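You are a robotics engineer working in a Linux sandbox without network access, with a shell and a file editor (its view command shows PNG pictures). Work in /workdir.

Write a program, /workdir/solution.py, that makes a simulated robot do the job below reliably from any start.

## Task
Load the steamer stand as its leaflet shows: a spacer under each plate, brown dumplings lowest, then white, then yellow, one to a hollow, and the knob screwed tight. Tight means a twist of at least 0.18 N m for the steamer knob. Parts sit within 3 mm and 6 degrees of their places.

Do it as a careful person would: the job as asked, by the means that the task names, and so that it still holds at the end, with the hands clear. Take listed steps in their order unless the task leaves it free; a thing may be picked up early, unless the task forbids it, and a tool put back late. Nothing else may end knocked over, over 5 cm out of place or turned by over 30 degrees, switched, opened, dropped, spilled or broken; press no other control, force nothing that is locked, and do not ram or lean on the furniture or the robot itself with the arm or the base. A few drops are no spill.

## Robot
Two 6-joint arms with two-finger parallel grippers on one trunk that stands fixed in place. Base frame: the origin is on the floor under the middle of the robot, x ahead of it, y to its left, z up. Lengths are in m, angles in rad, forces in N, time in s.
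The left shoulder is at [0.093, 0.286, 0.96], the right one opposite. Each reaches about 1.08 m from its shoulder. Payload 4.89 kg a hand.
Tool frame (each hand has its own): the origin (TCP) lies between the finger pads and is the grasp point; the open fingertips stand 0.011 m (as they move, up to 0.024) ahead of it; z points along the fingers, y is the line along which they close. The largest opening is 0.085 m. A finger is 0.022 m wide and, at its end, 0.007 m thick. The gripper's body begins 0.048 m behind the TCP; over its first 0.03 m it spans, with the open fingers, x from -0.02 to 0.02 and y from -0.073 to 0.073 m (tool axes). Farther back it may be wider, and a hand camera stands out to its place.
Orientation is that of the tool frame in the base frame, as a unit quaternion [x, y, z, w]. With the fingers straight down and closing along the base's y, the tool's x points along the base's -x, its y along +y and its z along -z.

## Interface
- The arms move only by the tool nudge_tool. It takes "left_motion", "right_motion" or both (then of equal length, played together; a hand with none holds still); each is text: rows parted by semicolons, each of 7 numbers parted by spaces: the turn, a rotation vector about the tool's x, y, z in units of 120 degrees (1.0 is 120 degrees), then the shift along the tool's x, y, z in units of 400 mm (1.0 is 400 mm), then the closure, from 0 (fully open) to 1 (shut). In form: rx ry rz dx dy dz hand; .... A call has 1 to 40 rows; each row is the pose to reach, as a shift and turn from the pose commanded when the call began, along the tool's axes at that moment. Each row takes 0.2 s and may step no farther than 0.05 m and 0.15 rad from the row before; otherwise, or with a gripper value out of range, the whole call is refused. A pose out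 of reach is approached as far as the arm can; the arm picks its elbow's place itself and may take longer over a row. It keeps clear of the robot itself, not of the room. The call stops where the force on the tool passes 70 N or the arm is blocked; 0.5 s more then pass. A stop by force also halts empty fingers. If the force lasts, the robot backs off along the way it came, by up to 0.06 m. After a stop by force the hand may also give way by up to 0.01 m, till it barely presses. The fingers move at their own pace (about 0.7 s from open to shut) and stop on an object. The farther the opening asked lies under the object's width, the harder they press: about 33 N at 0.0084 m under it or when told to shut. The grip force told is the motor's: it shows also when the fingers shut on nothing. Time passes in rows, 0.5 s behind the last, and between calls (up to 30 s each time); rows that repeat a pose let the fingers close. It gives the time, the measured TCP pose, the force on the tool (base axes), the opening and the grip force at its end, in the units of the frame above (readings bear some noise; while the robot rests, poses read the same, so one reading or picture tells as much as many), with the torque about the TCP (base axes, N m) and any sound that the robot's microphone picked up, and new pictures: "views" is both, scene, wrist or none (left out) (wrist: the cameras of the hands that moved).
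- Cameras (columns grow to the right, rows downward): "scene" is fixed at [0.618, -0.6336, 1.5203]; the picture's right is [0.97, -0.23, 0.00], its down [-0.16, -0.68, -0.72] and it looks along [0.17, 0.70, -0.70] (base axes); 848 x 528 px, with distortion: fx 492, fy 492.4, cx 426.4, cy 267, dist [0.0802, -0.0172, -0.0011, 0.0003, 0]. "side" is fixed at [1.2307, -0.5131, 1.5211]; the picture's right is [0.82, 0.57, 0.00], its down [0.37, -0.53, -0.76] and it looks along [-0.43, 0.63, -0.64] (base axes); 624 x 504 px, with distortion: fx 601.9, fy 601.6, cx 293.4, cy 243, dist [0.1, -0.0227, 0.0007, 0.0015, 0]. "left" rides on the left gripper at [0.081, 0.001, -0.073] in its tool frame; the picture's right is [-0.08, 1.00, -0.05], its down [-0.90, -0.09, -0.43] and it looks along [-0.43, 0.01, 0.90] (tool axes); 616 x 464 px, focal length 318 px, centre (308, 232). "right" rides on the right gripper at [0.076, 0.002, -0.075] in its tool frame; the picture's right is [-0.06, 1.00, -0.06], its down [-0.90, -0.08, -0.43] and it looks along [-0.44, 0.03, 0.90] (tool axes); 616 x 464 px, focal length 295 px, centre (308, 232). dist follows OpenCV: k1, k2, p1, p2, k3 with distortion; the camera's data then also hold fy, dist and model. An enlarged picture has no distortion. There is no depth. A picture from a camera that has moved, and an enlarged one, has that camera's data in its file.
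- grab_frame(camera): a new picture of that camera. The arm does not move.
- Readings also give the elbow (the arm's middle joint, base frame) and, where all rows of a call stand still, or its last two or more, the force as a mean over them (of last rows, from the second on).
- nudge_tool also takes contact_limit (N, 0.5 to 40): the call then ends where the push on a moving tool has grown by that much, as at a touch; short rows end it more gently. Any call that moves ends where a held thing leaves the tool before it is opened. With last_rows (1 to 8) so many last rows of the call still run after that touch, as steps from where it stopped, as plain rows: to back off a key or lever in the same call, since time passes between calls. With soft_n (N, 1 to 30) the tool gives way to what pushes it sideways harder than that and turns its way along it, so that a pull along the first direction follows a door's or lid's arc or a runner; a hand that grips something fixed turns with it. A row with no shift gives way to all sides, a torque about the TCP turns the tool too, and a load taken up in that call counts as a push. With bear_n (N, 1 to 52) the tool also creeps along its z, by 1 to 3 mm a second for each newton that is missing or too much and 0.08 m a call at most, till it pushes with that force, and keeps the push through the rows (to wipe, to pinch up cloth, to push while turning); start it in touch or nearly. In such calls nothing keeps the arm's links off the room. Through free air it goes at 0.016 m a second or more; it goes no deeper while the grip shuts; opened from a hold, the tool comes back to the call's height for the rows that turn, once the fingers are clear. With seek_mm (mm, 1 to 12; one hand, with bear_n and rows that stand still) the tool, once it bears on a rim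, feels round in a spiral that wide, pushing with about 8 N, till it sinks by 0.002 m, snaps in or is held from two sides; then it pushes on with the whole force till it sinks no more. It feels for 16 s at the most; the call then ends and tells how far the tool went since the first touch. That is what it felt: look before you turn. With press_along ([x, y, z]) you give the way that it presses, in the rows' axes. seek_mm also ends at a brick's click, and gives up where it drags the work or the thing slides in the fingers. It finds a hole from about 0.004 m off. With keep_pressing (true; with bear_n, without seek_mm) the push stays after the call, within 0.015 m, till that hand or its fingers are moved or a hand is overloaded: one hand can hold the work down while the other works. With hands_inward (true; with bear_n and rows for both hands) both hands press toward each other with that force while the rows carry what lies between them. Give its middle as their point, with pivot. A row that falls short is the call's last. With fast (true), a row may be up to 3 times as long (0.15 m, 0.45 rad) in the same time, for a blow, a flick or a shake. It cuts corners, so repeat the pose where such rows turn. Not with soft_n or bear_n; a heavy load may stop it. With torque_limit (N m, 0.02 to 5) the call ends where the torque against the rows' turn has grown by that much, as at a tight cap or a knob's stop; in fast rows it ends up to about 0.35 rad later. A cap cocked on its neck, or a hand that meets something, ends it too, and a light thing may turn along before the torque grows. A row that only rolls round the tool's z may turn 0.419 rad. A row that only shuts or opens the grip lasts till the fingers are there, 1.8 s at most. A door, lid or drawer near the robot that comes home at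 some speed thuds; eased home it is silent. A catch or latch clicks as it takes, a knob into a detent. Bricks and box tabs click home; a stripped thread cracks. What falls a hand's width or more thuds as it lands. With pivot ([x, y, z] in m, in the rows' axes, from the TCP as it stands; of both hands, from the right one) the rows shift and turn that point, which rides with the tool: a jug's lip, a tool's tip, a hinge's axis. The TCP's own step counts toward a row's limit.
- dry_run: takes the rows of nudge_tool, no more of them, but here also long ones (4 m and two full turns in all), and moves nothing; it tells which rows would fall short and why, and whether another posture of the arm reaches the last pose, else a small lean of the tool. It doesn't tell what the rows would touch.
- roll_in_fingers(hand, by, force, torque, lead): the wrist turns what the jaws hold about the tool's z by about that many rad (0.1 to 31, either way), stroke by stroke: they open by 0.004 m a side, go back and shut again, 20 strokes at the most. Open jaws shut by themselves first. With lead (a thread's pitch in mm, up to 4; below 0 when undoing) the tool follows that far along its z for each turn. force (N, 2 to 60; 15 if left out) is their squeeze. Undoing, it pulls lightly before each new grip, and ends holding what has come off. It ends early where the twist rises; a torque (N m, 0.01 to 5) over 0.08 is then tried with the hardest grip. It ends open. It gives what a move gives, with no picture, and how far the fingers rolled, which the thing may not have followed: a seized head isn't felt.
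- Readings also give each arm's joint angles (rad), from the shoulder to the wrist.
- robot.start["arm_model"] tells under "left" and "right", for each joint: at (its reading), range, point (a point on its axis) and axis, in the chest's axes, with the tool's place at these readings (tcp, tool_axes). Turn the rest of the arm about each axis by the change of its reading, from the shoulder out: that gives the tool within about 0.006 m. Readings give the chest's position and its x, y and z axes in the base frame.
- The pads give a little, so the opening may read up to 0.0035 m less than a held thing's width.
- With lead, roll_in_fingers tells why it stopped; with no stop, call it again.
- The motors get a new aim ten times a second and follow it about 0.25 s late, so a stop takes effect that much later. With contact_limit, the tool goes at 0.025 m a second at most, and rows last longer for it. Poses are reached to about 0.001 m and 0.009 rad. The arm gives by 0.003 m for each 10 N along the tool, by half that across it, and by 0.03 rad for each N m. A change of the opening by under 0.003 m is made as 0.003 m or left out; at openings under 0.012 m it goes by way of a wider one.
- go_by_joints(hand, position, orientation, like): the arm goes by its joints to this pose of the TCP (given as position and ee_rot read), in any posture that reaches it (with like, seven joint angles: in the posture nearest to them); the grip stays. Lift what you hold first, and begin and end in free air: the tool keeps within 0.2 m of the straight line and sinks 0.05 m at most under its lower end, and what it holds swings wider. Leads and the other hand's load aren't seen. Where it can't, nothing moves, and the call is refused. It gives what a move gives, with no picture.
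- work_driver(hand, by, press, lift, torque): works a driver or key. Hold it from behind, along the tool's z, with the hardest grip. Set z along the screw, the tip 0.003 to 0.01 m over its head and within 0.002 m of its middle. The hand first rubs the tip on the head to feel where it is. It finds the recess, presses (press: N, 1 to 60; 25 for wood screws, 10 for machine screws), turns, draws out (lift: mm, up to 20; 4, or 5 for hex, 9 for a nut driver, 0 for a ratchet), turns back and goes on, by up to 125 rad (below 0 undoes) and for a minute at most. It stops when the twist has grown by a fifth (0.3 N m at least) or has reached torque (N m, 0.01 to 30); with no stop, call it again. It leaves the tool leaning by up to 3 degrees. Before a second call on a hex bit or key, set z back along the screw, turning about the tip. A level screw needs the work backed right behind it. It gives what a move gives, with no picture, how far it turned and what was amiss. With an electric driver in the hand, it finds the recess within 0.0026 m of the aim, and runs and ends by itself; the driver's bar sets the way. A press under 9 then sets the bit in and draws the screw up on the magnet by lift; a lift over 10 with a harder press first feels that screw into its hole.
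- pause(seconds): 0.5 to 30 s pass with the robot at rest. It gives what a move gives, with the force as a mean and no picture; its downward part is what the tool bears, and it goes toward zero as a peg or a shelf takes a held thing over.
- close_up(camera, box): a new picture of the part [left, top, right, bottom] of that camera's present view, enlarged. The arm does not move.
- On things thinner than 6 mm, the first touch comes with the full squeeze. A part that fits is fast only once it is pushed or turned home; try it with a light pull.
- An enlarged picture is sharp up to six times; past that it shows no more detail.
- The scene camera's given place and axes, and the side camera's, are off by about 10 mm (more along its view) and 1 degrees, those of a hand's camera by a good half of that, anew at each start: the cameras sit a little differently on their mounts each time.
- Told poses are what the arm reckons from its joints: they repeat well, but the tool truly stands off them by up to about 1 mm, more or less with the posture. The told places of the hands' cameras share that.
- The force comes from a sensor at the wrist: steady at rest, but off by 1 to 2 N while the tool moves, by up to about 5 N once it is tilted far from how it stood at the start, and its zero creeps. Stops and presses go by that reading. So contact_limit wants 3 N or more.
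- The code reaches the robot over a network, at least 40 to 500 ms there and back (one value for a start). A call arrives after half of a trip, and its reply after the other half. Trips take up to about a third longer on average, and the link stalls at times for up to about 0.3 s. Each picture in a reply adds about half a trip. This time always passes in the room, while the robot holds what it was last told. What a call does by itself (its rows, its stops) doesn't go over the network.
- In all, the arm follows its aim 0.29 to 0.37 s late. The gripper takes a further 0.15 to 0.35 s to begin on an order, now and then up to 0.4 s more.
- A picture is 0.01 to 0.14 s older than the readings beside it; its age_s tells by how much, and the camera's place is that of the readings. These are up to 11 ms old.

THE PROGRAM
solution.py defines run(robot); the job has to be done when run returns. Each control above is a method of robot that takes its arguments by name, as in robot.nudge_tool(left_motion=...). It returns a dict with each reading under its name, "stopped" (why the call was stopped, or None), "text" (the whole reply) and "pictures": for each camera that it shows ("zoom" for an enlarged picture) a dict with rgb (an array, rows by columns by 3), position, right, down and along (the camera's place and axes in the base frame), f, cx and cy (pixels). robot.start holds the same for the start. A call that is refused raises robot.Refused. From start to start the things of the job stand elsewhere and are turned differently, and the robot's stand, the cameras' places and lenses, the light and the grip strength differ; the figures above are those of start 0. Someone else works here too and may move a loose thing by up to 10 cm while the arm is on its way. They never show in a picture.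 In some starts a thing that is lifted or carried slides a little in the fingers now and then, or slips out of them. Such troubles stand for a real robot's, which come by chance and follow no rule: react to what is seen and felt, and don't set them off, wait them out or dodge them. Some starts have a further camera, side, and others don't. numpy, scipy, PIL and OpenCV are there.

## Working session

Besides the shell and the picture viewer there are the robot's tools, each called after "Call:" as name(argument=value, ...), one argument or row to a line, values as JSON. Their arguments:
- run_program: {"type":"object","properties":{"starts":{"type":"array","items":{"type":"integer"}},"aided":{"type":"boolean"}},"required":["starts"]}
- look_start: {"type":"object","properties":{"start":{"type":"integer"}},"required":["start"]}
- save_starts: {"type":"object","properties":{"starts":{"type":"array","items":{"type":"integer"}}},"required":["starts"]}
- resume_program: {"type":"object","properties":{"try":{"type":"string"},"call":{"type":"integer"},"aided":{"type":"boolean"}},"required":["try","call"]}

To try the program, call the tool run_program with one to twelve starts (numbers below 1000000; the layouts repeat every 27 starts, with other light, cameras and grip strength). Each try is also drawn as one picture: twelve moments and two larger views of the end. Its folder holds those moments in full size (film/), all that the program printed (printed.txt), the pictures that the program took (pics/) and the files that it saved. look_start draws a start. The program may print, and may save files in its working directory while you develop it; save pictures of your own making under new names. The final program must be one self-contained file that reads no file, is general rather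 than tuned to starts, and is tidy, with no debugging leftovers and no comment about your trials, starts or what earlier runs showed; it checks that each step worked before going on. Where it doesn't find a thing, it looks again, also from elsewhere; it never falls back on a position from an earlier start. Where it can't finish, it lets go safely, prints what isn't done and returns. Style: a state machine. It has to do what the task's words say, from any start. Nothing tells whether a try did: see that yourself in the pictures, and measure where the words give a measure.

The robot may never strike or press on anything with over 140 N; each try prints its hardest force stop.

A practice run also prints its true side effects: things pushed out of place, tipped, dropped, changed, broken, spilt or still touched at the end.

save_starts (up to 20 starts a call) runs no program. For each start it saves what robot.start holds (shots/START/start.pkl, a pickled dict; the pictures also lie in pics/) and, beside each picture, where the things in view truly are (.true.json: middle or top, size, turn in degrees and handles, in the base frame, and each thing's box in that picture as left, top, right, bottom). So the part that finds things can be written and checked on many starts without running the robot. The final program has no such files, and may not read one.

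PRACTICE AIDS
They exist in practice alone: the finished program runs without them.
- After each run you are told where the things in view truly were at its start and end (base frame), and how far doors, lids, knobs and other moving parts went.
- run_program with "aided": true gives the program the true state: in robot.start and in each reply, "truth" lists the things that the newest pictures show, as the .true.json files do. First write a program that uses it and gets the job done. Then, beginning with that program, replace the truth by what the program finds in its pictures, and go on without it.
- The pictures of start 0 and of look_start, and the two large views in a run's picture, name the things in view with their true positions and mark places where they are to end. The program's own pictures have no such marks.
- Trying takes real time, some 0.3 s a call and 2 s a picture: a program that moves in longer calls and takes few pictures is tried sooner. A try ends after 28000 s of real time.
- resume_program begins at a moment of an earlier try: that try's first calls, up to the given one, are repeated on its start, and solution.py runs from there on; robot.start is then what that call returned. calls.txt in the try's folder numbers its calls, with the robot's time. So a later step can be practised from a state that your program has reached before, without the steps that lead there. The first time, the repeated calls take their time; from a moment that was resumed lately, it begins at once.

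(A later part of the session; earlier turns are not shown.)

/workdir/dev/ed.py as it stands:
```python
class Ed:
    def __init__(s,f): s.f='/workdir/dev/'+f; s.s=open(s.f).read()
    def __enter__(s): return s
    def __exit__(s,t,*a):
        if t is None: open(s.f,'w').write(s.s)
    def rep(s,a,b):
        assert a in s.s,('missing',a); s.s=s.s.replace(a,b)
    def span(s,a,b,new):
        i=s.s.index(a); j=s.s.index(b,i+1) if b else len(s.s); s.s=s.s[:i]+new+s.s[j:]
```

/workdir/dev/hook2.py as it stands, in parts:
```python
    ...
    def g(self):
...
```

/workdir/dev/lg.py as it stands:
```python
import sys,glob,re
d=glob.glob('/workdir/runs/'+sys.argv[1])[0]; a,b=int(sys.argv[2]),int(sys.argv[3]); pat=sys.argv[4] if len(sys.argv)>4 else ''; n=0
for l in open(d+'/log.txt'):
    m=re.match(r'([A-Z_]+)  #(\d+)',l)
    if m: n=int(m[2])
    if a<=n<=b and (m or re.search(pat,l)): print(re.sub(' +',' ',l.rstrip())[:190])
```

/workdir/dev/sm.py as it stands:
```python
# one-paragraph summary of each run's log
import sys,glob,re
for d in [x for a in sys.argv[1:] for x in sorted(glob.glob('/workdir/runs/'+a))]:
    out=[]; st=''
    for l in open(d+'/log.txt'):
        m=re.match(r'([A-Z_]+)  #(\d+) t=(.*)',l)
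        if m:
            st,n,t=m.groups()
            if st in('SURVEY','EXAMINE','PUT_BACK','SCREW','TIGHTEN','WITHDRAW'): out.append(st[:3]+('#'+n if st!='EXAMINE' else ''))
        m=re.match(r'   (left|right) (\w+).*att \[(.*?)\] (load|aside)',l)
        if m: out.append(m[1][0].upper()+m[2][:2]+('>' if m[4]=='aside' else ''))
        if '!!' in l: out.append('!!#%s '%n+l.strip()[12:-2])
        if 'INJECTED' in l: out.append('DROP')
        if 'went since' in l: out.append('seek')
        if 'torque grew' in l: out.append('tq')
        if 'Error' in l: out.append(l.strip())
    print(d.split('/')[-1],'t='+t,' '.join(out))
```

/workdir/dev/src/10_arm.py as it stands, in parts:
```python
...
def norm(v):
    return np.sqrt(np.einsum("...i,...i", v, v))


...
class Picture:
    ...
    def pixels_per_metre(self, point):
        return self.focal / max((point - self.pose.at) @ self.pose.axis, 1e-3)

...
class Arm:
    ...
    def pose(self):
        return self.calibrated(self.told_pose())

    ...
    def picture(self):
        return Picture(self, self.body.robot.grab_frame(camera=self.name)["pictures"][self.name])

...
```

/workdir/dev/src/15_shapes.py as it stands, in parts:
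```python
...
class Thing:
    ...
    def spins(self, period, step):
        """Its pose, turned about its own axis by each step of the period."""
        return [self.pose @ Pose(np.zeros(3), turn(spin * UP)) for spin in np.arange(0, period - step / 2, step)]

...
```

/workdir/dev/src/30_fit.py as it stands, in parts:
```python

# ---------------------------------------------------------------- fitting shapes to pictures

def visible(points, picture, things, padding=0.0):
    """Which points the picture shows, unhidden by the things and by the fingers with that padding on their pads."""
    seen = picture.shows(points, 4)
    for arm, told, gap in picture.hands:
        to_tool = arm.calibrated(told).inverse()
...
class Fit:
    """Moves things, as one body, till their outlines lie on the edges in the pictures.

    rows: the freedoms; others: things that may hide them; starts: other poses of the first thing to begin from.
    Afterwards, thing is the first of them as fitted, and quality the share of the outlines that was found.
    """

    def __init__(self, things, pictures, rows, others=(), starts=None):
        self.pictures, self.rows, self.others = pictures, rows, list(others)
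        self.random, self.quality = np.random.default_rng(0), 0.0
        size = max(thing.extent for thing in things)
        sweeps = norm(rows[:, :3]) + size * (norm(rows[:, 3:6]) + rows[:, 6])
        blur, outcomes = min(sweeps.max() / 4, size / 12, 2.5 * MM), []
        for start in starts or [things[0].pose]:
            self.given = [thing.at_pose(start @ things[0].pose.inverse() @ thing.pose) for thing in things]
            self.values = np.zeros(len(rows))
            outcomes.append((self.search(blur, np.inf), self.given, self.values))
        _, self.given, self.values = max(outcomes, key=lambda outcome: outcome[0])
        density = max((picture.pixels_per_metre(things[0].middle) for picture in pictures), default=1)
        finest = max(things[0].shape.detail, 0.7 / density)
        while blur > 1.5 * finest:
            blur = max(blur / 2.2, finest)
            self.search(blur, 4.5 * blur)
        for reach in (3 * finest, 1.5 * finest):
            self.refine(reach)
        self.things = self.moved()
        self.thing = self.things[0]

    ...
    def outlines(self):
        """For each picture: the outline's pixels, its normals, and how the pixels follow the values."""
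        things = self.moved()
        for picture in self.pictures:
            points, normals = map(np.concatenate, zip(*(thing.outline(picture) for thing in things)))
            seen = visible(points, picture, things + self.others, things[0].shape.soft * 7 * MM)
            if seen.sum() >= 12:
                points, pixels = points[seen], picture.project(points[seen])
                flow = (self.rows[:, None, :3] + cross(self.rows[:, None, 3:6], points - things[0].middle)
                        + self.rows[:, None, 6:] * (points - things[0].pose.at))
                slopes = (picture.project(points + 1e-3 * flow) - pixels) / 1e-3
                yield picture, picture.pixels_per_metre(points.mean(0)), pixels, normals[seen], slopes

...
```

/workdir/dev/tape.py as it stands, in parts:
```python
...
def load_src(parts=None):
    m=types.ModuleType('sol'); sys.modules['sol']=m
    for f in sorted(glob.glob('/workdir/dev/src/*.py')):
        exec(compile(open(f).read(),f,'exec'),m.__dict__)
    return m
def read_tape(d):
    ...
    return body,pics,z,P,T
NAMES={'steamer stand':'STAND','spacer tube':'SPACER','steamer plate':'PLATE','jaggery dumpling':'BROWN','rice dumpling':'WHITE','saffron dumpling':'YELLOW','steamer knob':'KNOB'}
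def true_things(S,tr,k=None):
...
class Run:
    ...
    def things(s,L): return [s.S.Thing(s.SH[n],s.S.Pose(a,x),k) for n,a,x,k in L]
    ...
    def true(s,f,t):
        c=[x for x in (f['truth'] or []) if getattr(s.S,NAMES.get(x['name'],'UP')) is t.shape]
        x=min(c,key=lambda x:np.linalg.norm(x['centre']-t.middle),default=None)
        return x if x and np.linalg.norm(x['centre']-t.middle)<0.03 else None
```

View /workdir/pics/a.png

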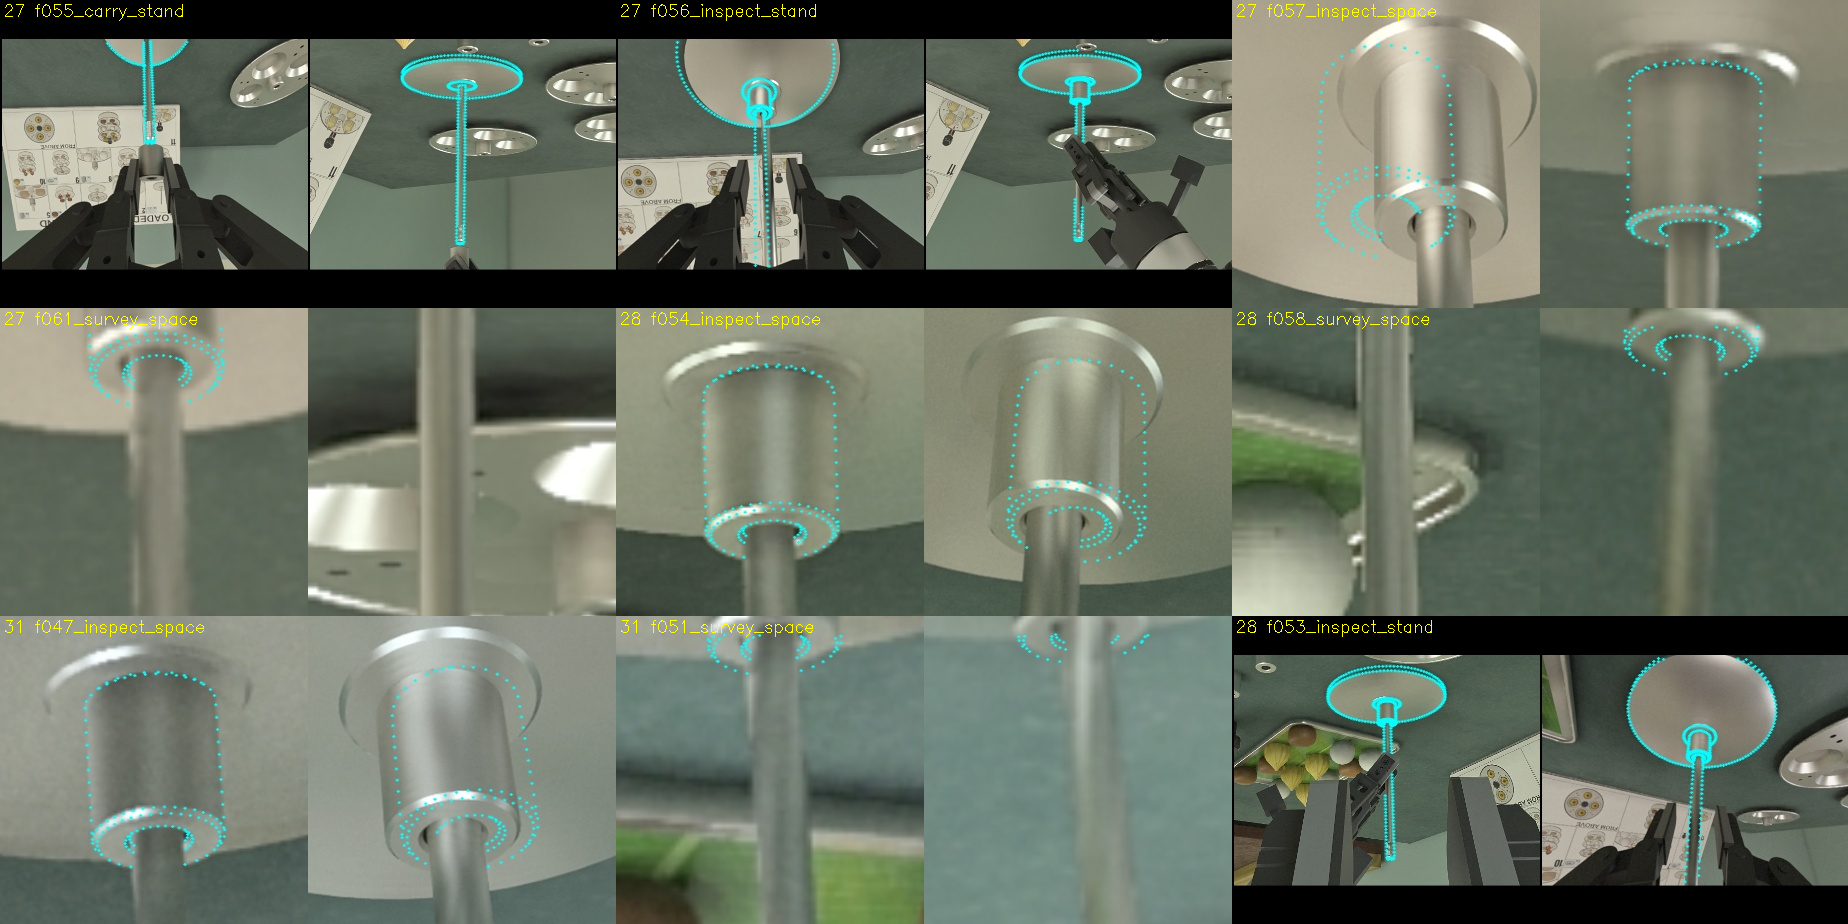

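```bash
cd /workdir/dev && python - <<'E'
from ed import Ed
with Ed('src/30_fit.py') as e:
    e.rep('''# ---------------------------------------------------------------- fitting shapes to pictures

''','''# ---------------------------------------------------------------- fitting shapes to pictures

POINTING_ERROR, FAR = 0.0025, 0.4


''')
    e.rep('''    Afterwards, thing is the first of them as fitted, and quality the share of the outlines that was found.
''','''    Afterwards, thing is the first of them as fitted, and quality the share of the outlines that was found.
    A close-up from far off has two freedoms of its own, for the way that its camera points.
''')
    e.rep('''        self.pictures, self.rows, self.others = pictures, rows, list(others)
''','''        far = [p for p in pictures if p.focal * POINTING_ERROR > 1 and norm(things[0].middle - p.pose.at) > FAR]
        rows = np.r_[np.zeros((2 * len(far), 7)), rows]
        self.pointing = {p: np.eye(len(rows), 2, -2 * k) * p.focal * POINTING_ERROR for k, p in enumerate(far)}
        self.pictures, self.rows, self.others = pictures, rows, list(others)
''')
    e.rep('''                yield picture, picture.pixels_per_metre(points.mean(0)), pixels''','''                if picture in self.pointing:
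                    pixels += self.values @ self.pointing[picture]
                    slopes += self.pointing[picture][:, None]
                yield picture, picture.pixels_per_metre(points.mean(0)), pixels''')
E
cat > t25.py <<'E'
# redo recorded fits with the present code; compare with truth
from tape import *
S=load_src(); out={}
for d in [x for a in sys.argv[1:] for x in sorted(glob.glob('/workdir/runs/'+a))]:
    R=Run(S,d); pt={}; cnt={}
    for k,f in R.fits.items():
        if f['state'] not in('carry','inspect'): continue
        t=R.things(f['things']); x=R.true(f,t[0])
        if not x or np.linalg.norm(x['centre']-t[0].middle)>0.004 or abs(f['rows'][:,:3]).max()>0.0061 or (t[0].shape is not S.STAND and abs(f['rows'][:,:3]).max()>0.003): continue
        key=(f['state'][:3],t[0].shape.name[:3]); cnt[key]=cnt.get(key,0)+1
        if cnt[key]>5: continue
        pics=R.pics(f['pics']); g=S.Fit(t,pics,f['rows'],R.things(f['others']),t[0].spins(90*S.DEG,15*S.DEG) if key==('ins','pla') else None); o=R.things(f['out'])[0]
        e=[np.linalg.norm((u.middle-x['centre'])[:2])*1e3 for u in(o,g.thing)]
        out.setdefault(key,[]).append((*e,f['q'],g.quality))
        if e[1]>1.9: print('  bad',R.name,k,key,np.round(e,1),'q %.2f'%g.quality)
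        for p,m in g.pointing.items(): pt.setdefault(p.arm.name[0],[]).append(g.values@m/p.focal*1e3)
    print(R.name,{a:(np.round(np.median(v,0),1).tolist(),np.round(np.std(v,0),1).tolist()) for a,v in pt.items()})
for k,v in sorted(out.items()):
    v=np.array(v); print(k,len(v),'err old',np.round(np.percentile(v[:,0],[50,90,100]),1),'new',np.round(np.percentile(v[:,1],[50,90,100]),1),'q old',np.round(np.percentile(v[:,2],[0,10,50]),2),'new',np.round(np.percentile(v[:,3],[0,10,50]),2))
E
time python t25.py '033*' '032_start19' '032_start26'
```

```text
27 {'r': ([-1.7, -2.4], [0.4, 0.4])}
  bad 28 470 ('car', 'whi') [2.4 2.3] q 0.74
28 {'l': ([-0.1, -0.7], [0.6, 0.5]), 'r': ([0.9, -0.4], [0.4, 0.5])}
29 {'r': ([1.5, -0.6], [0.9, 0.4]), 'l': ([0.6, 0.0], [0.6, 0.5])}
30 {'l': ([0.9, -0.9], [0.6, 0.6]), 'r': ([1.8, -0.0], [0.7, 0.7])}
31 {'r': ([0.2, -1.1], [0.1, 0.4]), 'l': ([-0.5, -0.7], [0.5, 0.6])}
32 {'r': ([0.0, 1.3], [0.5, 0.5]), 'l': ([-0.4, 1.0], [0.9, 0.6])}
19 {'l': ([-0.8, 1.8], [0.6, 0.6]), 'r': ([0.3, 2.2], [0.4, 0.5])}
  bad 26 28 ('car', 'sta') [1.2 2.5] q 0.71
26 {'r': ([1.5, 0.0], [1.0, 0.5]), 'l': ([0.6, 0.4], [0.5, 0.5])}
('car', 'bro') 28 err old [0.6 1.3 1.5] new [0.6 1.2 1.5] q old [0.7  0.83 0.87] new [0.87 0.88 0.9 ]
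('car', 'pla') 16 err old [0.5 1.  1.3] new [0.6 0.9 1.1] q old [0.48 0.53 0.58] new [0.57 0.58 0.61]
('car', 'spa') 29 err old [0.6 0.9 1.2] new [0.8 1.1 1.4] q old [0.55 0.57 0.69] new [0.7  0.73 0.78]
('car', 'sta') 40 err old [0.6 1.7 2.7] new [0.6 1.1 2.5] q old [0.44 0.49 0.62] new [0.64 0.66 0.71]
('car', 'whi') 18 err old [0.6 1.2 2.4] new [0.5 1.1 2.3] q old [0.73 0.74 0.84] new [0.72 0.75 0.84]
('car', 'yel') 2 err old [1.2 1.6 1.7] new [0.8 1.  1.1] q old [0.82 0.83 0.86] new [0.83 0.84 0.88]
('ins', 'bro') 27 err old [0.7 1.1 1.5] new [0.7 1.  1.2] q old [0.74 0.75 0.88] new [0.87 0.88 0.9 ]
('ins', 'pla') 16 err old [0.7 1.1 1.3] new [0.8 1.3 1.4] q old [0.41 0.44 0.53] new [0.51 0.61 0.65]
('ins', 'spa') 17 err old [0.7 2.  3.2] new [0.7 1.  1.3] q old [0.45 0.51 0.63] new [0.66 0.68 0.73]
('ins', 'sta') 35 err old [0.6 1.  5. ] new [0.6 1.1 1.6] q old [0.39 0.49 0.6 ] new [0.42 0.6  0.69]
('ins', 'whi') 15 err old [0.5 0.9 1. ] new [0.5 0.9 0.9] q old [0.77 0.8  0.83] new [0.8  0.82 0.87]
('ins', 'yel') 1 err old [1. 1. 1.] new [0.5 0.5 0.5] q old [0.68 0.68 0.68] new [0.69 0.69 0.69]
real	0m37.312s
user	1m9.202s
sys	0m1.077s
```

```bash
cd /workdir/dev && ls ../runs/033_start30 | grep -v "^f[0-9]"; grep -l "too early\|hangs over" -r ../runs/*/*.txt ../runs/*/*.json 2>/dev/null; for s in 033_start28 033_start30 033_start31 032_start21 033_start29; do echo $s; grep -h "aside" ../runs/$s/log.txt | head -3 | cut -c1-150; done; grep -l "knob.*aside" ../runs/*/log.txt; python lg.py 033_start30 30 62 | cut -c1-140
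```

```text
bench0037.pkl
bench0304.pkl
bench0394.pkl
calls.txt
film
film.png
fits.pkl
log.txt
pics
printed.txt
solution.py
tape.pkl
033_start28
   right spacer [ 0.704 -0.027  0.755] att [20. -0.  0.] aside [0.635 0.015 0.742] cpu 4.8
   left stand [0.964 0.037 0.844] att [-20.  28.   0.] aside [ 0.8   -0.03   0.742] cpu 3.4
   right knob [ 1.029 -0.301  0.762] att [-0. 15.  0.] aside [ 0.65  -0.195  0.742] cpu 3.7
033_start30
   right knob [ 1.036 -0.364  0.757] att [-0. 15.  0.] aside [ 0.635 -0.27   0.738] cpu 3.8
033_start31
   left stand [0.794 0.045 0.836] att [-20.  -0.   0.] aside [0.77  0.015 0.748] cpu 4.6
   right knob [ 1.019 -0.393  0.765] att [-10.  15.   0.] aside [ 0.68  -0.165  0.748] cpu 3.8
032_start21
   right stand [ 0.858 -0.107  0.827] att [10. -0.  0.] aside [ 0.83  -0.105  0.737] cpu 3.2
   right knob [ 0.983 -0.365  0.754] att [-0. 15.  0.] aside [ 0.68  -0.18   0.737] cpu 3.0
   left white dumpling [ 0.802 -0.063  0.837] att [-49.  -0.   0.] aside [0.77  0.06  0.737] cpu 1.3
033_start29
   left stand [0.848 0.024 0.828] att [-20.  -0.   0.] aside [ 0.68  -0.075  0.733] cpu 6.4
   right white dumpling [ 0.837 -0.283  0.753] att [118.  28.   0.] aside [ 0.635 -0.225  0.733] cpu 2.3
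   right white dumpling [ 0.635 -0.225  0.749] att [118.  28.   0.] aside [ 0.635 -0.225  0.733] cpu 0.0
../runs/012_start17/log.txt
../runs/023_start17/log.txt
../runs/023_start4/log.txt
../runs/028_start10/log.txt
../runs/028_start11/log.txt
../runs/028_start12/log.txt
../runs/028_start13/log.txt
../runs/028_start17/log.txt
../runs/028_start4/log.txt
../runs/031_start12/log.txt
../runs/032_start21/log.txt
../runs/032_start23/log.txt
../runs/033_start28/log.txt
../runs/033_start30/log.txt
../runs/033_start31/log.txt
PLAN #37 t=36.3
 right knob [ 1.036 -0.364 0.757] att [-0. 15. 0.] aside [ 0.635 -0.27 0.738] cpu 3.8
APPROACH #37 t=36.3
 fit23 knob q=0.77 at [ 1.0355 -0.3642 0.7566] moved [-0. -0.1 0. ] tilt 0.0
GRASP #41 t=76.5
 fit24 knob q=0.79 at [ 1.0355 -0.3639 0.7566] moved [-0. 0.3 0. ] tilt 0.0
 fit25 knob q=0.85 at [ 1.0355 -0.3637 0.7566] moved [0. 0.5 0. ] tilt 0.0
 fit26 knob q=0.80 at [ 1.0367 -0.3632 0.7793] moved [ 0.3 0.4 -1.3] tilt 0.1
 fit27 knob q=0.81 at [ 1.0368 -0.3632 0.7791] moved [ 0.4 0.4 -1.4] tilt 0.5
 gap 31.5 squeeze 21.8 force [0.8, -0.2, -1.5] att [-0.2 15.2 0.2]
CARRY #48 t=84.7
 fit28 knob q=0.77 at [ 0.6342 -0.2715 0.7967] moved [-0.2 -0.4 0.2] tilt 0.3
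 fit29 knob q=0.78 at [ 0.6342 -0.2715 0.7966] moved [-0.2 -0.4 0.1] tilt 0.6
 gap 31.5 squeeze 21.9 force [0.8, -0.4, -0.7] att [-0.2 15.2 0.2]
LOWER #52 t=90.7
 gap 31.5 squeeze 22.0 force [0.6, -0.1, -0.6] att [-0.2 15.2 0.2]
 placed off by [-0.13 -0.85 0.11] aim [-0.03 -0.17 0.34]
RELEASE #53 t=93.1
INSPECT #55 t=96.1
PLAN #55 t=96.1
 right spacer [ 0.79 -0.582 0.75 ] att [-20. 38. 0.] load cpu 3.2
APPROACH #55 t=96.1
 fit30 spacer q=0.87 at [ 0.7895 -0.5821 0.7502] moved [-0.2 0.1 0. ] tilt 0.0 truth: d=[-0.5 -0.1 0.2] tilt=0
GRASP #58 t=104.2
 fit31 spacer q=0.82 at [ 0.7895 -0.5822 0.7502] moved [ 0. -0.1 0. ] tilt 0.0 truth: d=[-0.5 -0.2 0.2] tilt=0
 fit32 spacer q=0.82 at [ 0.7899 -0.5825 0.7502] moved [ 0.4 -0.3 0. ] tilt 0.0 truth: d=[-0.1 -0.5 0.2] tilt=0
 fit33 spacer q=0.63 at [ 0.7892 -0.5818 0.7756] moved [-0.4 0. 0.4] tilt 0.1 truth: d=[-0.8 0.2 0.6] tilt=0
 fit34 spacer q=0.54 at [ 0.7903 -0.5822 0.7739] moved [ 0.7 -0.4 -1.3] tilt 12.4 truth: d=[ 0.3 -0.2 -1.1] tilt=0
 gap 20.1 squeeze 21.5 force [1.2, 0.8, -2.0] att [-20.2 38. 0.2]
```

View /workdir/runs/033_start30/film.png

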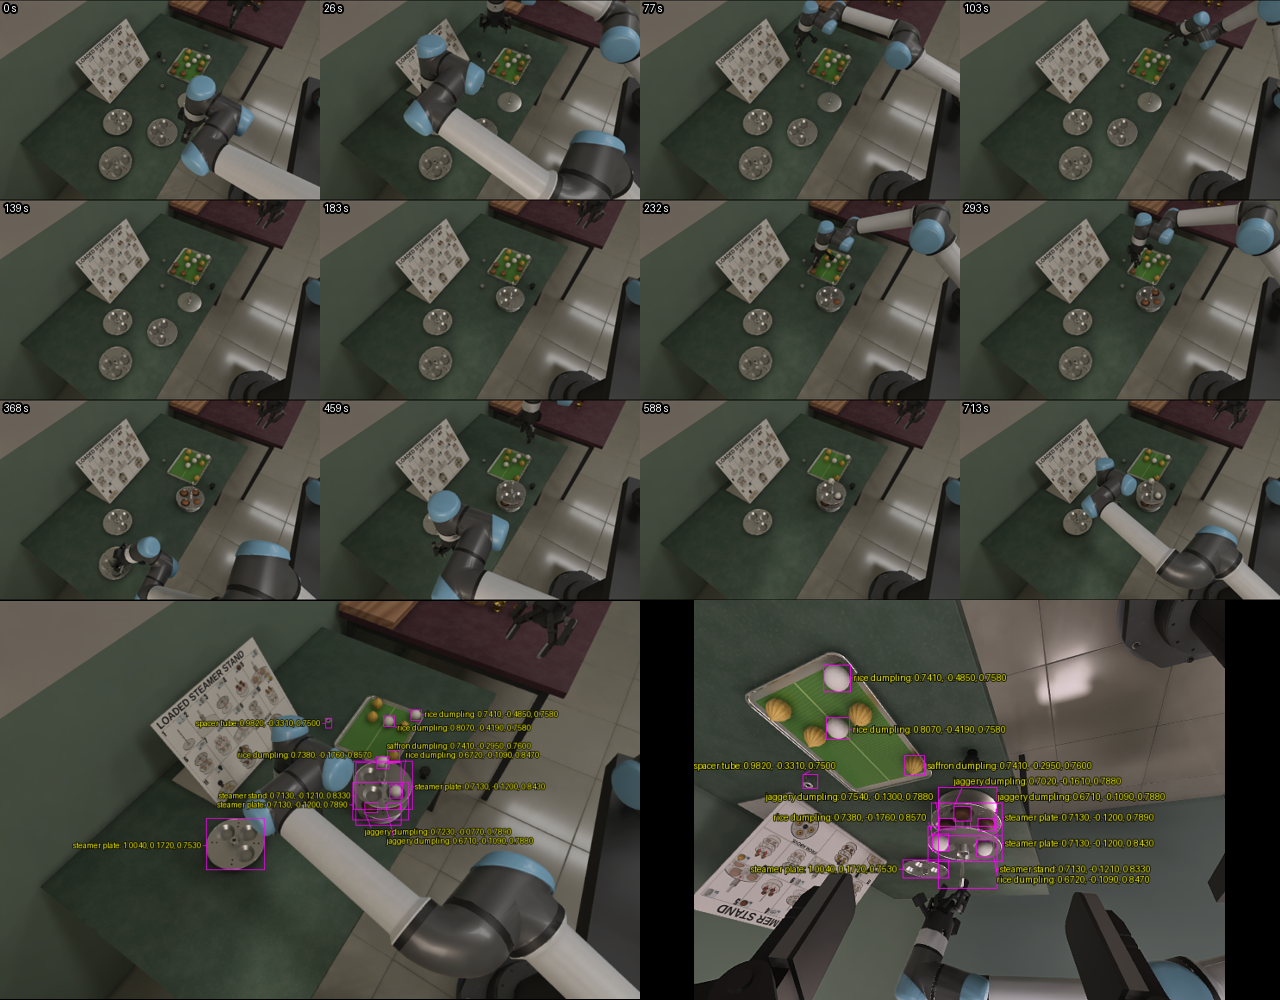

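```bash
cd /workdir/dev && python sm.py '031_start12' '028*' | cut -c1-330; cat tr.py | head -12; python - <<'E'
from tape import *
for d in ('033_start29','033_start32','033_start27','033_start28'):
    last=None; o=[]
    for n,name,kw,r in read_tape('/workdir/runs/'+d):
        for t in r.get('truth') or []:
            if t['name']=='steamer stand' and (last is None or np.linalg.norm(np.subtract(t['centre'],last))>0.003): last=t['centre']; o.append('%d:%s'%(n,last))
    print(d,' '.join(o))
E
python lg.py 033_start29 30 76 | cut -c1-140
```

```text
031_start12 t=1062.9 Lst> Rkn> Rsp Lpl Rbr Rbr Rbr Rbr Lsp Lpl Rwh Rwh Rwh Rwh Rsp Lpl Rye Rye Rye Rye Rkn SCR#503 TIG#508 tq tq Rkn WIT#522
028_start10 t=967.0 Rkn> Rst> Rsp Lpl Rbr Rbr Rbr Rbr Rsp Lpl Rwh Rwh Rwh Rwh Rsp Lpl Rye Rye Rye Rye Rkn seek SCR#492 !!#498 the knob is not seen in its place SUR#502 WIT#536
028_start11 t=2282.3 Rsp> Lst> Rsp Lpl Rbr Rbr Rbr Rbr Rsp Lpl Rwh Rwh Rwh Rwh Rsp Lpl Rye Rye !!#429 the yellow dumpling is not in the fingers SUR#438 EXA Rye Rye !!#519 the yellow dumpling is not in the fingers SUR#528 EXA Rye !!#573 the yellow dumpling is not seen in the fingers PUT#584 SUR#590 EXA Rye !!#635 the yellow dumpl
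028_start12 t=1449.8 Lst> Rkn> Rsp Lpl Rbr Rbr Rbr Rbr Lsp Lpl Rwh Rwh Rwh Rwh Rsp Lpl Rye Rye Rye Rye Rkn seek SCR#495 !!#495 the knob does not come tight SUR#504 WIT#538
028_start13 t=1029.8 Rkn> Rst> Rsp Lpl Rbr Rbr Rbr Rbr Lsp Lpl Rwh Rwh Rwh Rwh Rsp Lpl Rye Rye Rye Rye Rkn seek SCR#514 !!#520 the knob is not seen in its place SUR#524 EXA WIT#566
028_start17 t=1281.7 Lst> Lkn> !!#59 the knob is not in the fingers SUR#67 EXA Lkn> Lkn> EXA Rsp Lpl Rbr Rbr Rbr Rbr Rsp Lpl Rwh Rwh !!#359 the white dumpling is not seen in its place SUR#363 Rwh Rwh Rsp Lpl Rye Rye Rye Rye Rkn seek SCR#595 !!#601 the knob is not seen in its place SUR#605 EXA Lye Lye WIT#671
028_start4 t=1507.6 Lst> Rkn> Rsp !!#74 the spacer is not in the fingers SUR#82 EXA Rsp Lpl Rbr Rbr Rbr Rbr !!#246 the brown dumpling is not in the fingers SUR#255 EXA Lbr Rsp Lpl Rwh Rwh Rwh Rwh Rsp Lpl Rye Rye Rye Rye Rkn seek SCR#606 !!#606 the knob does not come tight SUR#615 WIT#649
import sys
from tape import *
T=read_tape(glob.glob('/workdir/runs/'+sys.argv[1])[0]); a,b=int(sys.argv[3]),int(sys.argv[4]); seen=set()
for n,name,kw,r in T:
    for t in r.get('truth') or []:
        k=(tuple(t['centre']),t.get('tilt'))
        if sys.argv[2] in t['name'] and k not in seen:
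            seen.add(k)
            if a<=n<=b: print(n,*k,t['yaw'],end=' | ')
print()
033_start29 0:[0.848, 0.023, 0.828] 45:[0.848, 0.023, 0.852] 48:[0.681, -0.076, 0.869] 51:[0.681, -0.076, 0.828] 200:[0.682, -0.07, 0.828] 390:[0.647, -0.055, 0.828] 391:[0.633, -0.044, 0.828] 392:[0.621, -0.034, 0.828]
033_start32 0:[0.82, 0.222, 0.822] 39:[0.845, 0.274, 0.822] 40:[0.859, 0.304, 0.822] 84:[0.859, 0.304, 0.846] 87:[0.664, 0.12, 0.86] 91:[0.665, 0.12, 0.822]
033_start27 0:[0.913, 0.291, 0.836] 39:[0.857, 0.264, 0.836] 168:[0.854, 0.265, 0.836] 170:[0.851, 0.264, 0.836] 239:[0.851, 0.267, 0.836] 243:[0.847, 0.265, 0.836] 325:[0.843, 0.266, 0.836] 396:[0.838, 0.268, 0.836] 400:[0.833, 0.267, 0.836]
033_start28 0:[0.964, 0.037, 0.844] 61:[0.964, 0.038, 0.868] 64:[0.8, -0.03, 0.884] 68:[0.8, -0.03, 0.845] 177:[0.799, -0.024, 0.844] 180:[0.8, -0.021, 0.844]
PLAN #37 t=37.2
 left stand [0.848 0.024 0.828] att [-20. -0. 0.] aside [ 0.68 -0.075 0.733] cpu 6.4
APPROACH #37 t=37.2
 fit23 stand q=0.75 at [0.8479 0.0235 0.8281] moved [0.2 0. 0. ] tilt 0.0 truth: d=[-0.1 0.5 0.1] tilt=0
GRASP #41 t=80.4
 fit24 stand q=0.74 at [0.8478 0.0234 0.8281] moved [-0.1 -0.1 0. ] tilt 0.0 truth: d=[-0.2 0.4 0.1] tilt=0
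 fit25 stand q=0.74 at [0.8477 0.0234 0.8281] moved [-0.1 -0.1 0. ] tilt 0.0 truth: d=[-0.3 0.4 0.1] tilt=0
 fit26 stand q=0.73 at [0.8474 0.0241 0.8518] moved [-0.4 0.7 -1. ] tilt 0.3 truth: d=[-0.6 1.1 -0.2] tilt=0
 fit27 stand q=0.73 at [0.8474 0.0242 0.8518] moved [-0.4 0.7 -1.1] tilt 0.3 truth: d=[-0.6 1.2 -0.2] tilt=0
 gap 7.9 squeeze 40.6 force [0.1, -0.7, -8.4] att [-20. -0.1 -0.1]
CARRY #47 t=87.8
 fit28 stand q=0.69 at [ 0.6803 -0.0757 0.8692] moved [-0.3 -0.4 0.5] tilt 0.4 truth: d=[-0.7 0.3 0.2] tilt=0
 fit29 stand q=0.69 at [ 0.6803 -0.0758 0.8692] moved [-0.3 -0.5 0.5] tilt 0.4 truth: d=[-0.7 0.2 0.2] tilt=0
 gap 7.9 squeeze 40.8 force [0.8, -0.2, -7.9] att [-34.6 -0.1 0.1]
LOWER #50 t=91.2
 gap 7.9 squeeze 40.7 force [-0.1, -0.3, -7.2] att [-35.1 -0.6 -0. ]
 placed off by [-0.24 -0.85 0.22] aim [-0.05 -0.17 0.36]
RELEASE #51 t=94.3
INSPECT #53 t=97.2
 fit30 stand q=0.60 at [ 0.6805 -0.0759 0.8281] moved [ 0.5 -0.9 0. ] tilt 0.0 truth: d=[-0.5 0.1 0.1] tilt=0
PLAN #55 t=97.2
 right spacer [ 0.66 -0.388 0.745] att [-10. 38. 0.] load cpu 5.4
APPROACH #55 t=97.2
 fit31 spacer q=0.86 at [ 0.6597 -0.3883 0.7451] moved [ 0. -0.2 0. ] tilt 0.0 truth: d=[-0.3 -0.3 0.1] tilt=0
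GRASP #59 t=114.9
 fit32 spacer q=0.71 at [ 0.6598 -0.3883 0.7451] moved [ 0.1 -0. 0. ] tilt 0.0 truth: d=[-0.2 -0.3 0.1] tilt=0
 fit33 spacer q=0.81 at [ 0.6606 -0.3885 0.7451] moved [ 1. -0.2 0. ] tilt 0.0 truth: d=[ 0.6 -0.5 0.1] tilt=0
 fit34 spacer q=0.74 at [ 0.6597 -0.388 0.7702] moved [0.4 0.1 0.2] tilt 0.1 truth: d=[-0.3 -0. 0.2] tilt=0
 fit35 spacer q=0.71 at [ 0.6614 -0.3884 0.769 ] moved [ 2.1 -0.3 -1. ] tilt 3.5 truth: d=[ 1.4 -0.4 -1. ] tilt=0
 gap 19.9 squeeze 40.7 force [0.9, -0.7, 0.8] att [-10.1 38. 0.1]
 INJECTED DROP ('s', 1) 0.06
 fit36 spacer q=0.12 at [ 0.6593 -0.3799 0.8222] moved [ 0.2 -0.2 -0.4] tilt 28.8
 fit37 spacer q=0.15 at [ 0.6508 -0.3794 0.8277] moved [-8.4 0.3 5. ] tilt 26.5
RECOVER #74 t=130.4
SURVEY #76 t=137.3
 fit38 stand q=0.67 at [ 0.6806 -0.0758 0.8281] moved [0. 0.1 0. ] tilt 0.0 truth: d=[-0.4 0.2 0.1] tilt=0
 fit39 stand q=0.23 at [0.6802 0.1397 0.8281] moved [ -0.4 215.6 0. ] tilt 0.0
 fit40 stand q=0.21 at [0.7277 0.3899 0.8281] moved [ 47.2 465.8 0. ] tilt 0.0
 fit41 spacer q=0.19 at [ 0.6798 -0.0801 0.7575] moved [-0.8 -4.3 0. ] tilt 0.0
 fit42 spacer q=0.19 at [ 0.6798 -0.0801 0.7575] moved [-0.8 -4.3 0. ] tilt 0.0
 fit43 plate q=0.69 at [0.7183 0.3805 0.7481] moved [-0.2 0. 0. ] tilt 0.0 truth: d=[-0.7 0.5 0.1] tilt=0
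 fit44 plate q=0.69 at [0.8791 0.2692 0.7481] moved [ 0.1 -0.3 0. ] tilt 0.0 truth: d=[0.1 0.2 0.1] tilt=0
 fit45 plate q=0.70 at [0.6804 0.131 0.7481] moved [-0.6 -0.5 0. ] tilt 0.0 truth: d=[-0.6 0. 0.1] tilt=0
 fit46 brown q=0.70 at [ 0.8229 -0.2123 0.7482] moved [-0.6 -0.3 0. ] tilt 0.0 truth: d=[-0.1 0.7 0.2] tilt=0
 fit47 brown q=0.60 at [ 0.8797 -0.1856 0.7482] moved [-0.8 0.9 0. ] tilt 0.0 truth: d=[0.7 0.4 0.2] tilt=0
 fit48 brown q=0.62 at [ 0.7513 -0.3776 0.7482] moved [-0.2 -0.6 0. ] tilt 0.0 truth: d=[0.3 0.4 0.2] tilt=0
 fit49 brown q=0.61 at [ 0.7652 -0.1837 0.7482] moved [0.2 1.3 0. ] tilt 0.0 truth: d=[0.2 0.3 0.2] tilt=0
 fit50 white q=0.96 at [ 0.8277 -0.3104 0.7527] moved [-0.3 0.6 0. ] tilt 0.0 truth: d=[-0.3 0.6 -0.3] tilt=0
 fit51 white q=0.97 at [ 0.8208 -0.2639 0.7527] moved [0.3 0.6 0. ] tilt 0.0 truth: d=[-0.2 0.1 -0.3] tilt=0
 fit52 white q=0.97 at [ 0.763 -0.3251 0.7527] moved [1. 0.9 0. ] tilt 0.0 truth: d=[ 0. -0.1 -0.3] tilt=0
 fit53 white q=0.89 at [ 0.8172 -0.3861 0.7527] moved [-0.3 1.4 0. ] tilt 0.0 truth: d=[ 0.2 -0.1 -0.3] tilt=0
 fit54 yellow q=0.69 at [ 0.8792 -0.2377 0.7548] moved [ 0.2 -0.2 0. ] tilt 0.0
 fit55 yellow q=0.70 at [ 0.7777 -0.243 0.7548] moved [0.7 0.5 0. ] tilt 0.0 truth: d=[-0.3 0. -0.2] tilt=0
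 fit56 yellow q=0.64 at [ 0.8793 -0.3611 0.7548] moved [ 0.3 -0.6 0. ] tilt 0.0
 fit57 yellow q=0.60 at [ 0.8869 -0.3009 0.7548] moved [ 1.9 -0.4 0. ] tilt 0.0
 fit58 spacer q=0.67 at [ 0.9579 -0.3032 0.7451] moved [0.9 0.3 0. ] tilt 0.0 truth: d=[-0.1 0.8 0.1] tilt=0
 fit59 spacer q=0.67 at [ 0.9123 -0.1139 0.7451] moved [0.3 0.6 0. ] tilt 0.0 truth: d=[-0.7 0.1 0.1] tilt=0
 fit60 spacer q=0.31 at [ 1.0591 -0.1382 0.7451] moved [0.1 1.8 0. ] tilt 0.0
 fit61 spacer q=0.20 at [ 1.2869 -0.2187 0.7451] moved [8.9 0.8 0. ] tilt 0.0
 fit62 spacer q=0.21 at [1.2627 0.1212 0.7451] moved [ 1.2 -1.3 0. ] tilt 0.0
 fit63 spacer q=0.31 at [1.065 0.1012 0.7451] moved [-1.5 -0.3 0. ] tilt 0.0
 fit64 spacer q=0.23 at [ 1.0744 -0.0037 0.7451] moved [ 1.9 -1.7 0. ] tilt 0.0
 fit65 spacer q=0.25 at [1.0714 0.1489 0.7451] moved [ 0.4 -0.6 0. ] tilt 0.0
 fit66 spacer q=0.24 at [1.0748 0.0186 0.7451] moved [ 2.3 -0.4 0. ] tilt 0.0
 fit67 knob q=0.67 at [ 0.8057 -0.1267 0.7516] moved [ 0.2 -1.7 0. ] tilt 0.0
 fit68 spacer q=0.40 at [ 0.6823 -0.3523 0.7421] moved [-0.2 -0.8 -3. ] tilt 92.9 truth: d=[-0.7 -0.3 0.1] tilt=90
 fit69 spacer q=0.41 at [ 0.6821 -0.352 0.7423] moved [-0.2 0.3 0.2] tilt 85.2 truth: d=[-0.9 -0. 0.3] tilt=90
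 fit70 spacer q=0.28 at [1.0654 0.1659 0.7455] moved [ 3.4 -1.6 0.4] tilt 68.0
 fit71 spacer q=0.35 at [1.0643 0.1656 0.7442] moved [-1.1 -0.3 -1.4] tilt 69.1
 fit72 spacer q=0.38 at [ 0.789 -0.3797 0.7352] moved [ 9. 16.8 -13.8] tilt 93.9
 fit73 spacer q=0.33 at [ 0.7898 -0.3797 0.7344] moved [ 0.8 0. -0.9] tilt 84.4
 fit74 spacer q=0.32 at [ 0.8887 -0.2121 0.7349] moved [-15.8 -3.1 -14.2] tilt 87.6
 fit75 spacer q=0.31 at [ 0.8888 -0.2115 0.7346] moved [ 0.1 0.6 -0.3] tilt 86.6
 fit76 spacer q=0.46 at [0.6705 0.4235 0.7325] moved [ 3. -2. -12.6] tilt 108.0
 fit77 spacer q=0.69 at [0.672 0.4204 0.7325] moved [ 1.5 -3.1 0. ] tilt 63.6
 fit78 spacer q=0.24 at [ 0.6514 -0.1215 0.739 ] moved [-28.1 14. -14.1] tilt 109.0
 fit79 spacer q=0.26 at [ 0.6504 -0.1202 0.7375] moved [-1. 1.2 -1.5] tilt 68.0
 fit80 spacer q=0.23 at [ 0.6977 -0.0258 0.743 ] moved [ -4.3 -11.8 -10.1] tilt 143.2
 fit81 spacer q=0.22 at [ 0.6992 -0.0266 0.7429] moved [ 1.5 -0.7 -0.1] tilt 36.3
 fit82 spacer q=0.28 at [ 0.7209 -0.1103 0.7361] moved [ -5.1 2.7 -17. ] tilt 115.0
 fit83 spacer q=0.23 at [ 0.7192 -0.1118 0.7359] moved [-1.7 -1.5 -0.2] tilt 63.6
 fit84 spacer q=0.19 at [ 0.6881 -0.0197 0.7477] moved [ 17.6 -10.2 -5.4] tilt 36.1
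 fit85 spacer q=0.21 at [ 0.6865 -0.0219 0.746 ] moved [-1.6 -2.2 -1.7] tilt 23.5
 fit86 spacer q=0.43 at [ 0.7322 -0.0591 0.7396] moved [ -4.3 11.9 -13.5] tilt 70.2
 fit87 spacer q=0.42 at [ 0.7323 -0.0591 0.7393] moved [ 0.1 0.1 -0.3] tilt 70.2
```

```bash
cd /workdir/dev && python lg.py 033_start28 376 400 | cut -c1-130 | tail -19; python lg.py 033_start28 486 503 | cut -c1-130| tail -14; python lg.py 033_start28 1040 1054 | cut -c1-130 | tail -16; python tr.py 033_start28 jagg 376 520
```

```text
 fit251 brown q=0.34 at [ 0.8475 -0.0094 0.7964] moved [ 2.8 -0.2 0. ] tilt 0.0
 fit252 brown q=0.91 at [0.7882 0.0242 0.7964] moved [0.7 0.4 0. ] tilt 0.0 truth: d=[0.2 0.2 0.4] tilt=0
 fit253 brown q=0.34 at [ 0.8475 -0.0094 0.7964] moved [ 2.8 -0.2 0. ] tilt 0.0
 fit254 brown q=0.26 at [ 0.8141 -0.065 0.7964] moved [2.4 1.4 0. ] tilt 0.0
PLAN #385 t=857.5
 right brown dumpling [ 0.742 -0.163 0.759] att [15. -0. 0.] load cpu 1.5
APPROACH #385 t=857.5
 fit255 brown q=0.89 at [ 0.7422 -0.1635 0.7586] moved [ 0.3 -0. 0. ] tilt 0.0 truth: d=[ 0.2 -0.5 0.6] tilt=0
GRASP #388 t=865.3
 fit256 brown q=0.88 at [ 0.7422 -0.1635 0.7586] moved [ 0. -0. 0.] tilt 0.0 truth: d=[ 0.2 -0.5 0.6] tilt=0
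 fit257 brown q=0.93 at [ 0.7427 -0.1636 0.7586] moved [ 0.6 -0.1 0. ] tilt 0.0 truth: d=[ 0.7 -0.6 0.6] tilt=0
 fit258 brown q=0.84 at [ 0.7418 -0.163 0.7822] moved [-0.2 -0. -0.6] tilt 0.3 truth: d=[-0.2 0. 0.2] tilt=0
 fit259 brown q=0.85 at [ 0.7418 -0.163 0.7821] moved [-0.2 -0.1 -0.7] tilt 1.2 truth: d=[-0.2 -0. 0.1] tilt=0
 gap 36.4 squeeze 0.9 force [-0.6, 0.1, -0.3] att [14.9 0. 0.1]
CARRY #399 t=879.2
 #400 nudge_tool t=881.8: stopped in row 5 (right hand): the held thing left the tool
 fit260 brown q=0.28 at [ 0.7424 -0.163 0.9502] moved [0.5 0.3 0.5] tilt 0.4
 fit261 brown q=0.58 at [ 0.7492 -0.1609 0.9572] moved [7.3 2.3 7.5] tilt 0.7
 !! Setback('the brown dumpling is not in the fingers')
 right brown dumpling [ 0.855 -0.25 0.759] att [45. -0. 0.] load cpu 0.6
APPROACH #489 t=1050.0
 fit306 brown q=0.89 at [ 0.8551 -0.2503 0.7586] moved [0.2 0.1 0. ] tilt 0.0 truth: d=[ 0.1 -0.3 0.6] tilt=0
GRASP #492 t=1058.5
 fit307 brown q=0.91 at [ 0.8551 -0.2504 0.7586] moved [ 0. -0.1 0. ] tilt 0.0 truth: d=[ 0.1 -0.4 0.6] tilt=0
 fit308 brown q=0.93 at [ 0.8551 -0.2506 0.7586] moved [ 0. -0.3 0. ] tilt 0.0 truth: d=[ 0.1 -0.6 0.6] tilt=0
 fit309 brown q=0.79 at [ 0.8549 -0.2503 0.7828] moved [ 0. 0.7 -0.9] tilt 0.1 truth: d=[-0.1 -0.3 -0.2] tilt=0
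 fit310 brown q=0.77 at [ 0.855 -0.2502 0.7821] moved [ 0.2 0.7 -1.6] tilt 4.6 truth: d=[ 0. -0.2 -0.9] tilt=0
 gap 36.7 squeeze 0.5 force [-0.5, -0.2, -0.1] att [45. -0.1 -0.1]
CARRY #502 t=1071.1
 #503 nudge_tool t=1077.0: stopped in row 21 (right hand): the held thing left the tool
 fit311 brown q=0.30 at [ 0.844 -0.0093 0.8414] moved [-0.3 -0.2 0.5] tilt 0.1
 fit312 brown q=0.36 at [ 0.8372 -0.0049 0.8279] moved [ -7.1 4.1 -13.1] tilt 9.8 truth: d=[-5.8 4.1 31.9] tilt=0
 !! Setback('the brown dumpling is not in the fingers')
 fit668 yellow q=0.16 at [ 0.8104 -0.0639 0.9189] moved [-1.5 2.1 -0. ] tilt 0.0
 fit669 yellow q=0.86 at [ 0.7551 -0.0304 0.9195] moved [ 0.2 -0.1 0.2] tilt 0.1
 fit670 yellow q=0.87 at [ 0.7551 -0.0304 0.9195] moved [ 0. 0. -0.] tilt 0.1
 fit671 yellow q=0.56 at [ 0.7548 -0.0298 0.9033] moved [-0.3 0.7 -2.3] tilt 174.9
 fit672 yellow q=0.85 at [ 0.7552 -0.0304 0.9189] moved [ 0.3 -0.1 0. ] tilt 0.0
 scrutinised yellow dumpling q0.91 5 pics tilt 0
PLAN #1050 t=2136.7
 right yellow dumpling [ 0.755 -0.03 0.919] att [15. -0. 0.] load cpu 1.0
APPROACH #1050 t=2136.7
 fit673 yellow q=0.67 at [ 0.7574 -0.0298 0.9189] moved [2.2 0.6 0. ] tilt 0.0
GRASP #1053 t=2147.4
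 fit674 yellow q=0.74 at [ 0.7559 -0.0304 0.9189] moved [-1.5 -0.6 0. ] tilt 0.0
 fit675 yellow q=0.85 at [ 0.7558 -0.0305 0.9189] moved [-1.6 -0.8 0. ] tilt 0.0
 fit676 yellow q=0.19 at [ 0.7559 -0.0307 0.9438] moved [-0.1 -0.3 -0.3] tilt 0.0
 fit677 yellow q=0.38 at [ 0.7452 -0.0337 0.9511] moved [-10.8 -3.3 7. ] tilt 1.5
 !! Setback('the yellow dumpling is not in the fingers')
377 (0.789, 0.024, 0.84) 1 -17.0 | 381 (0.788, 0.024, 0.8) 1 -17.0 | 382 (0.788, 0.024, 0.796) 0 -18.0 | 396 (0.742, -0.164, 0.758) 0 -100.0 | 397 (0.742, -0.163, 0.782) 0 -100.0 | 400 (0.739, -0.165, 0.758) 0 -104.0 | 463 (0.739, -0.165, 0.782) 0 -104.0 | 466 (0.812, -0.066, 0.839) 0 -59.0 | 472 (0.811, -0.066, 0.8) 0 -59.0 | 473 (0.811, -0.066, 0.796) 0 -58.0 | 500 (0.855, -0.25, 0.783) 0 99.0 | 503 (0.843, -0.009, 0.796) 0 26.0 | 503 (0.755, -0.033, 0.796) 0 134.0 | 
```

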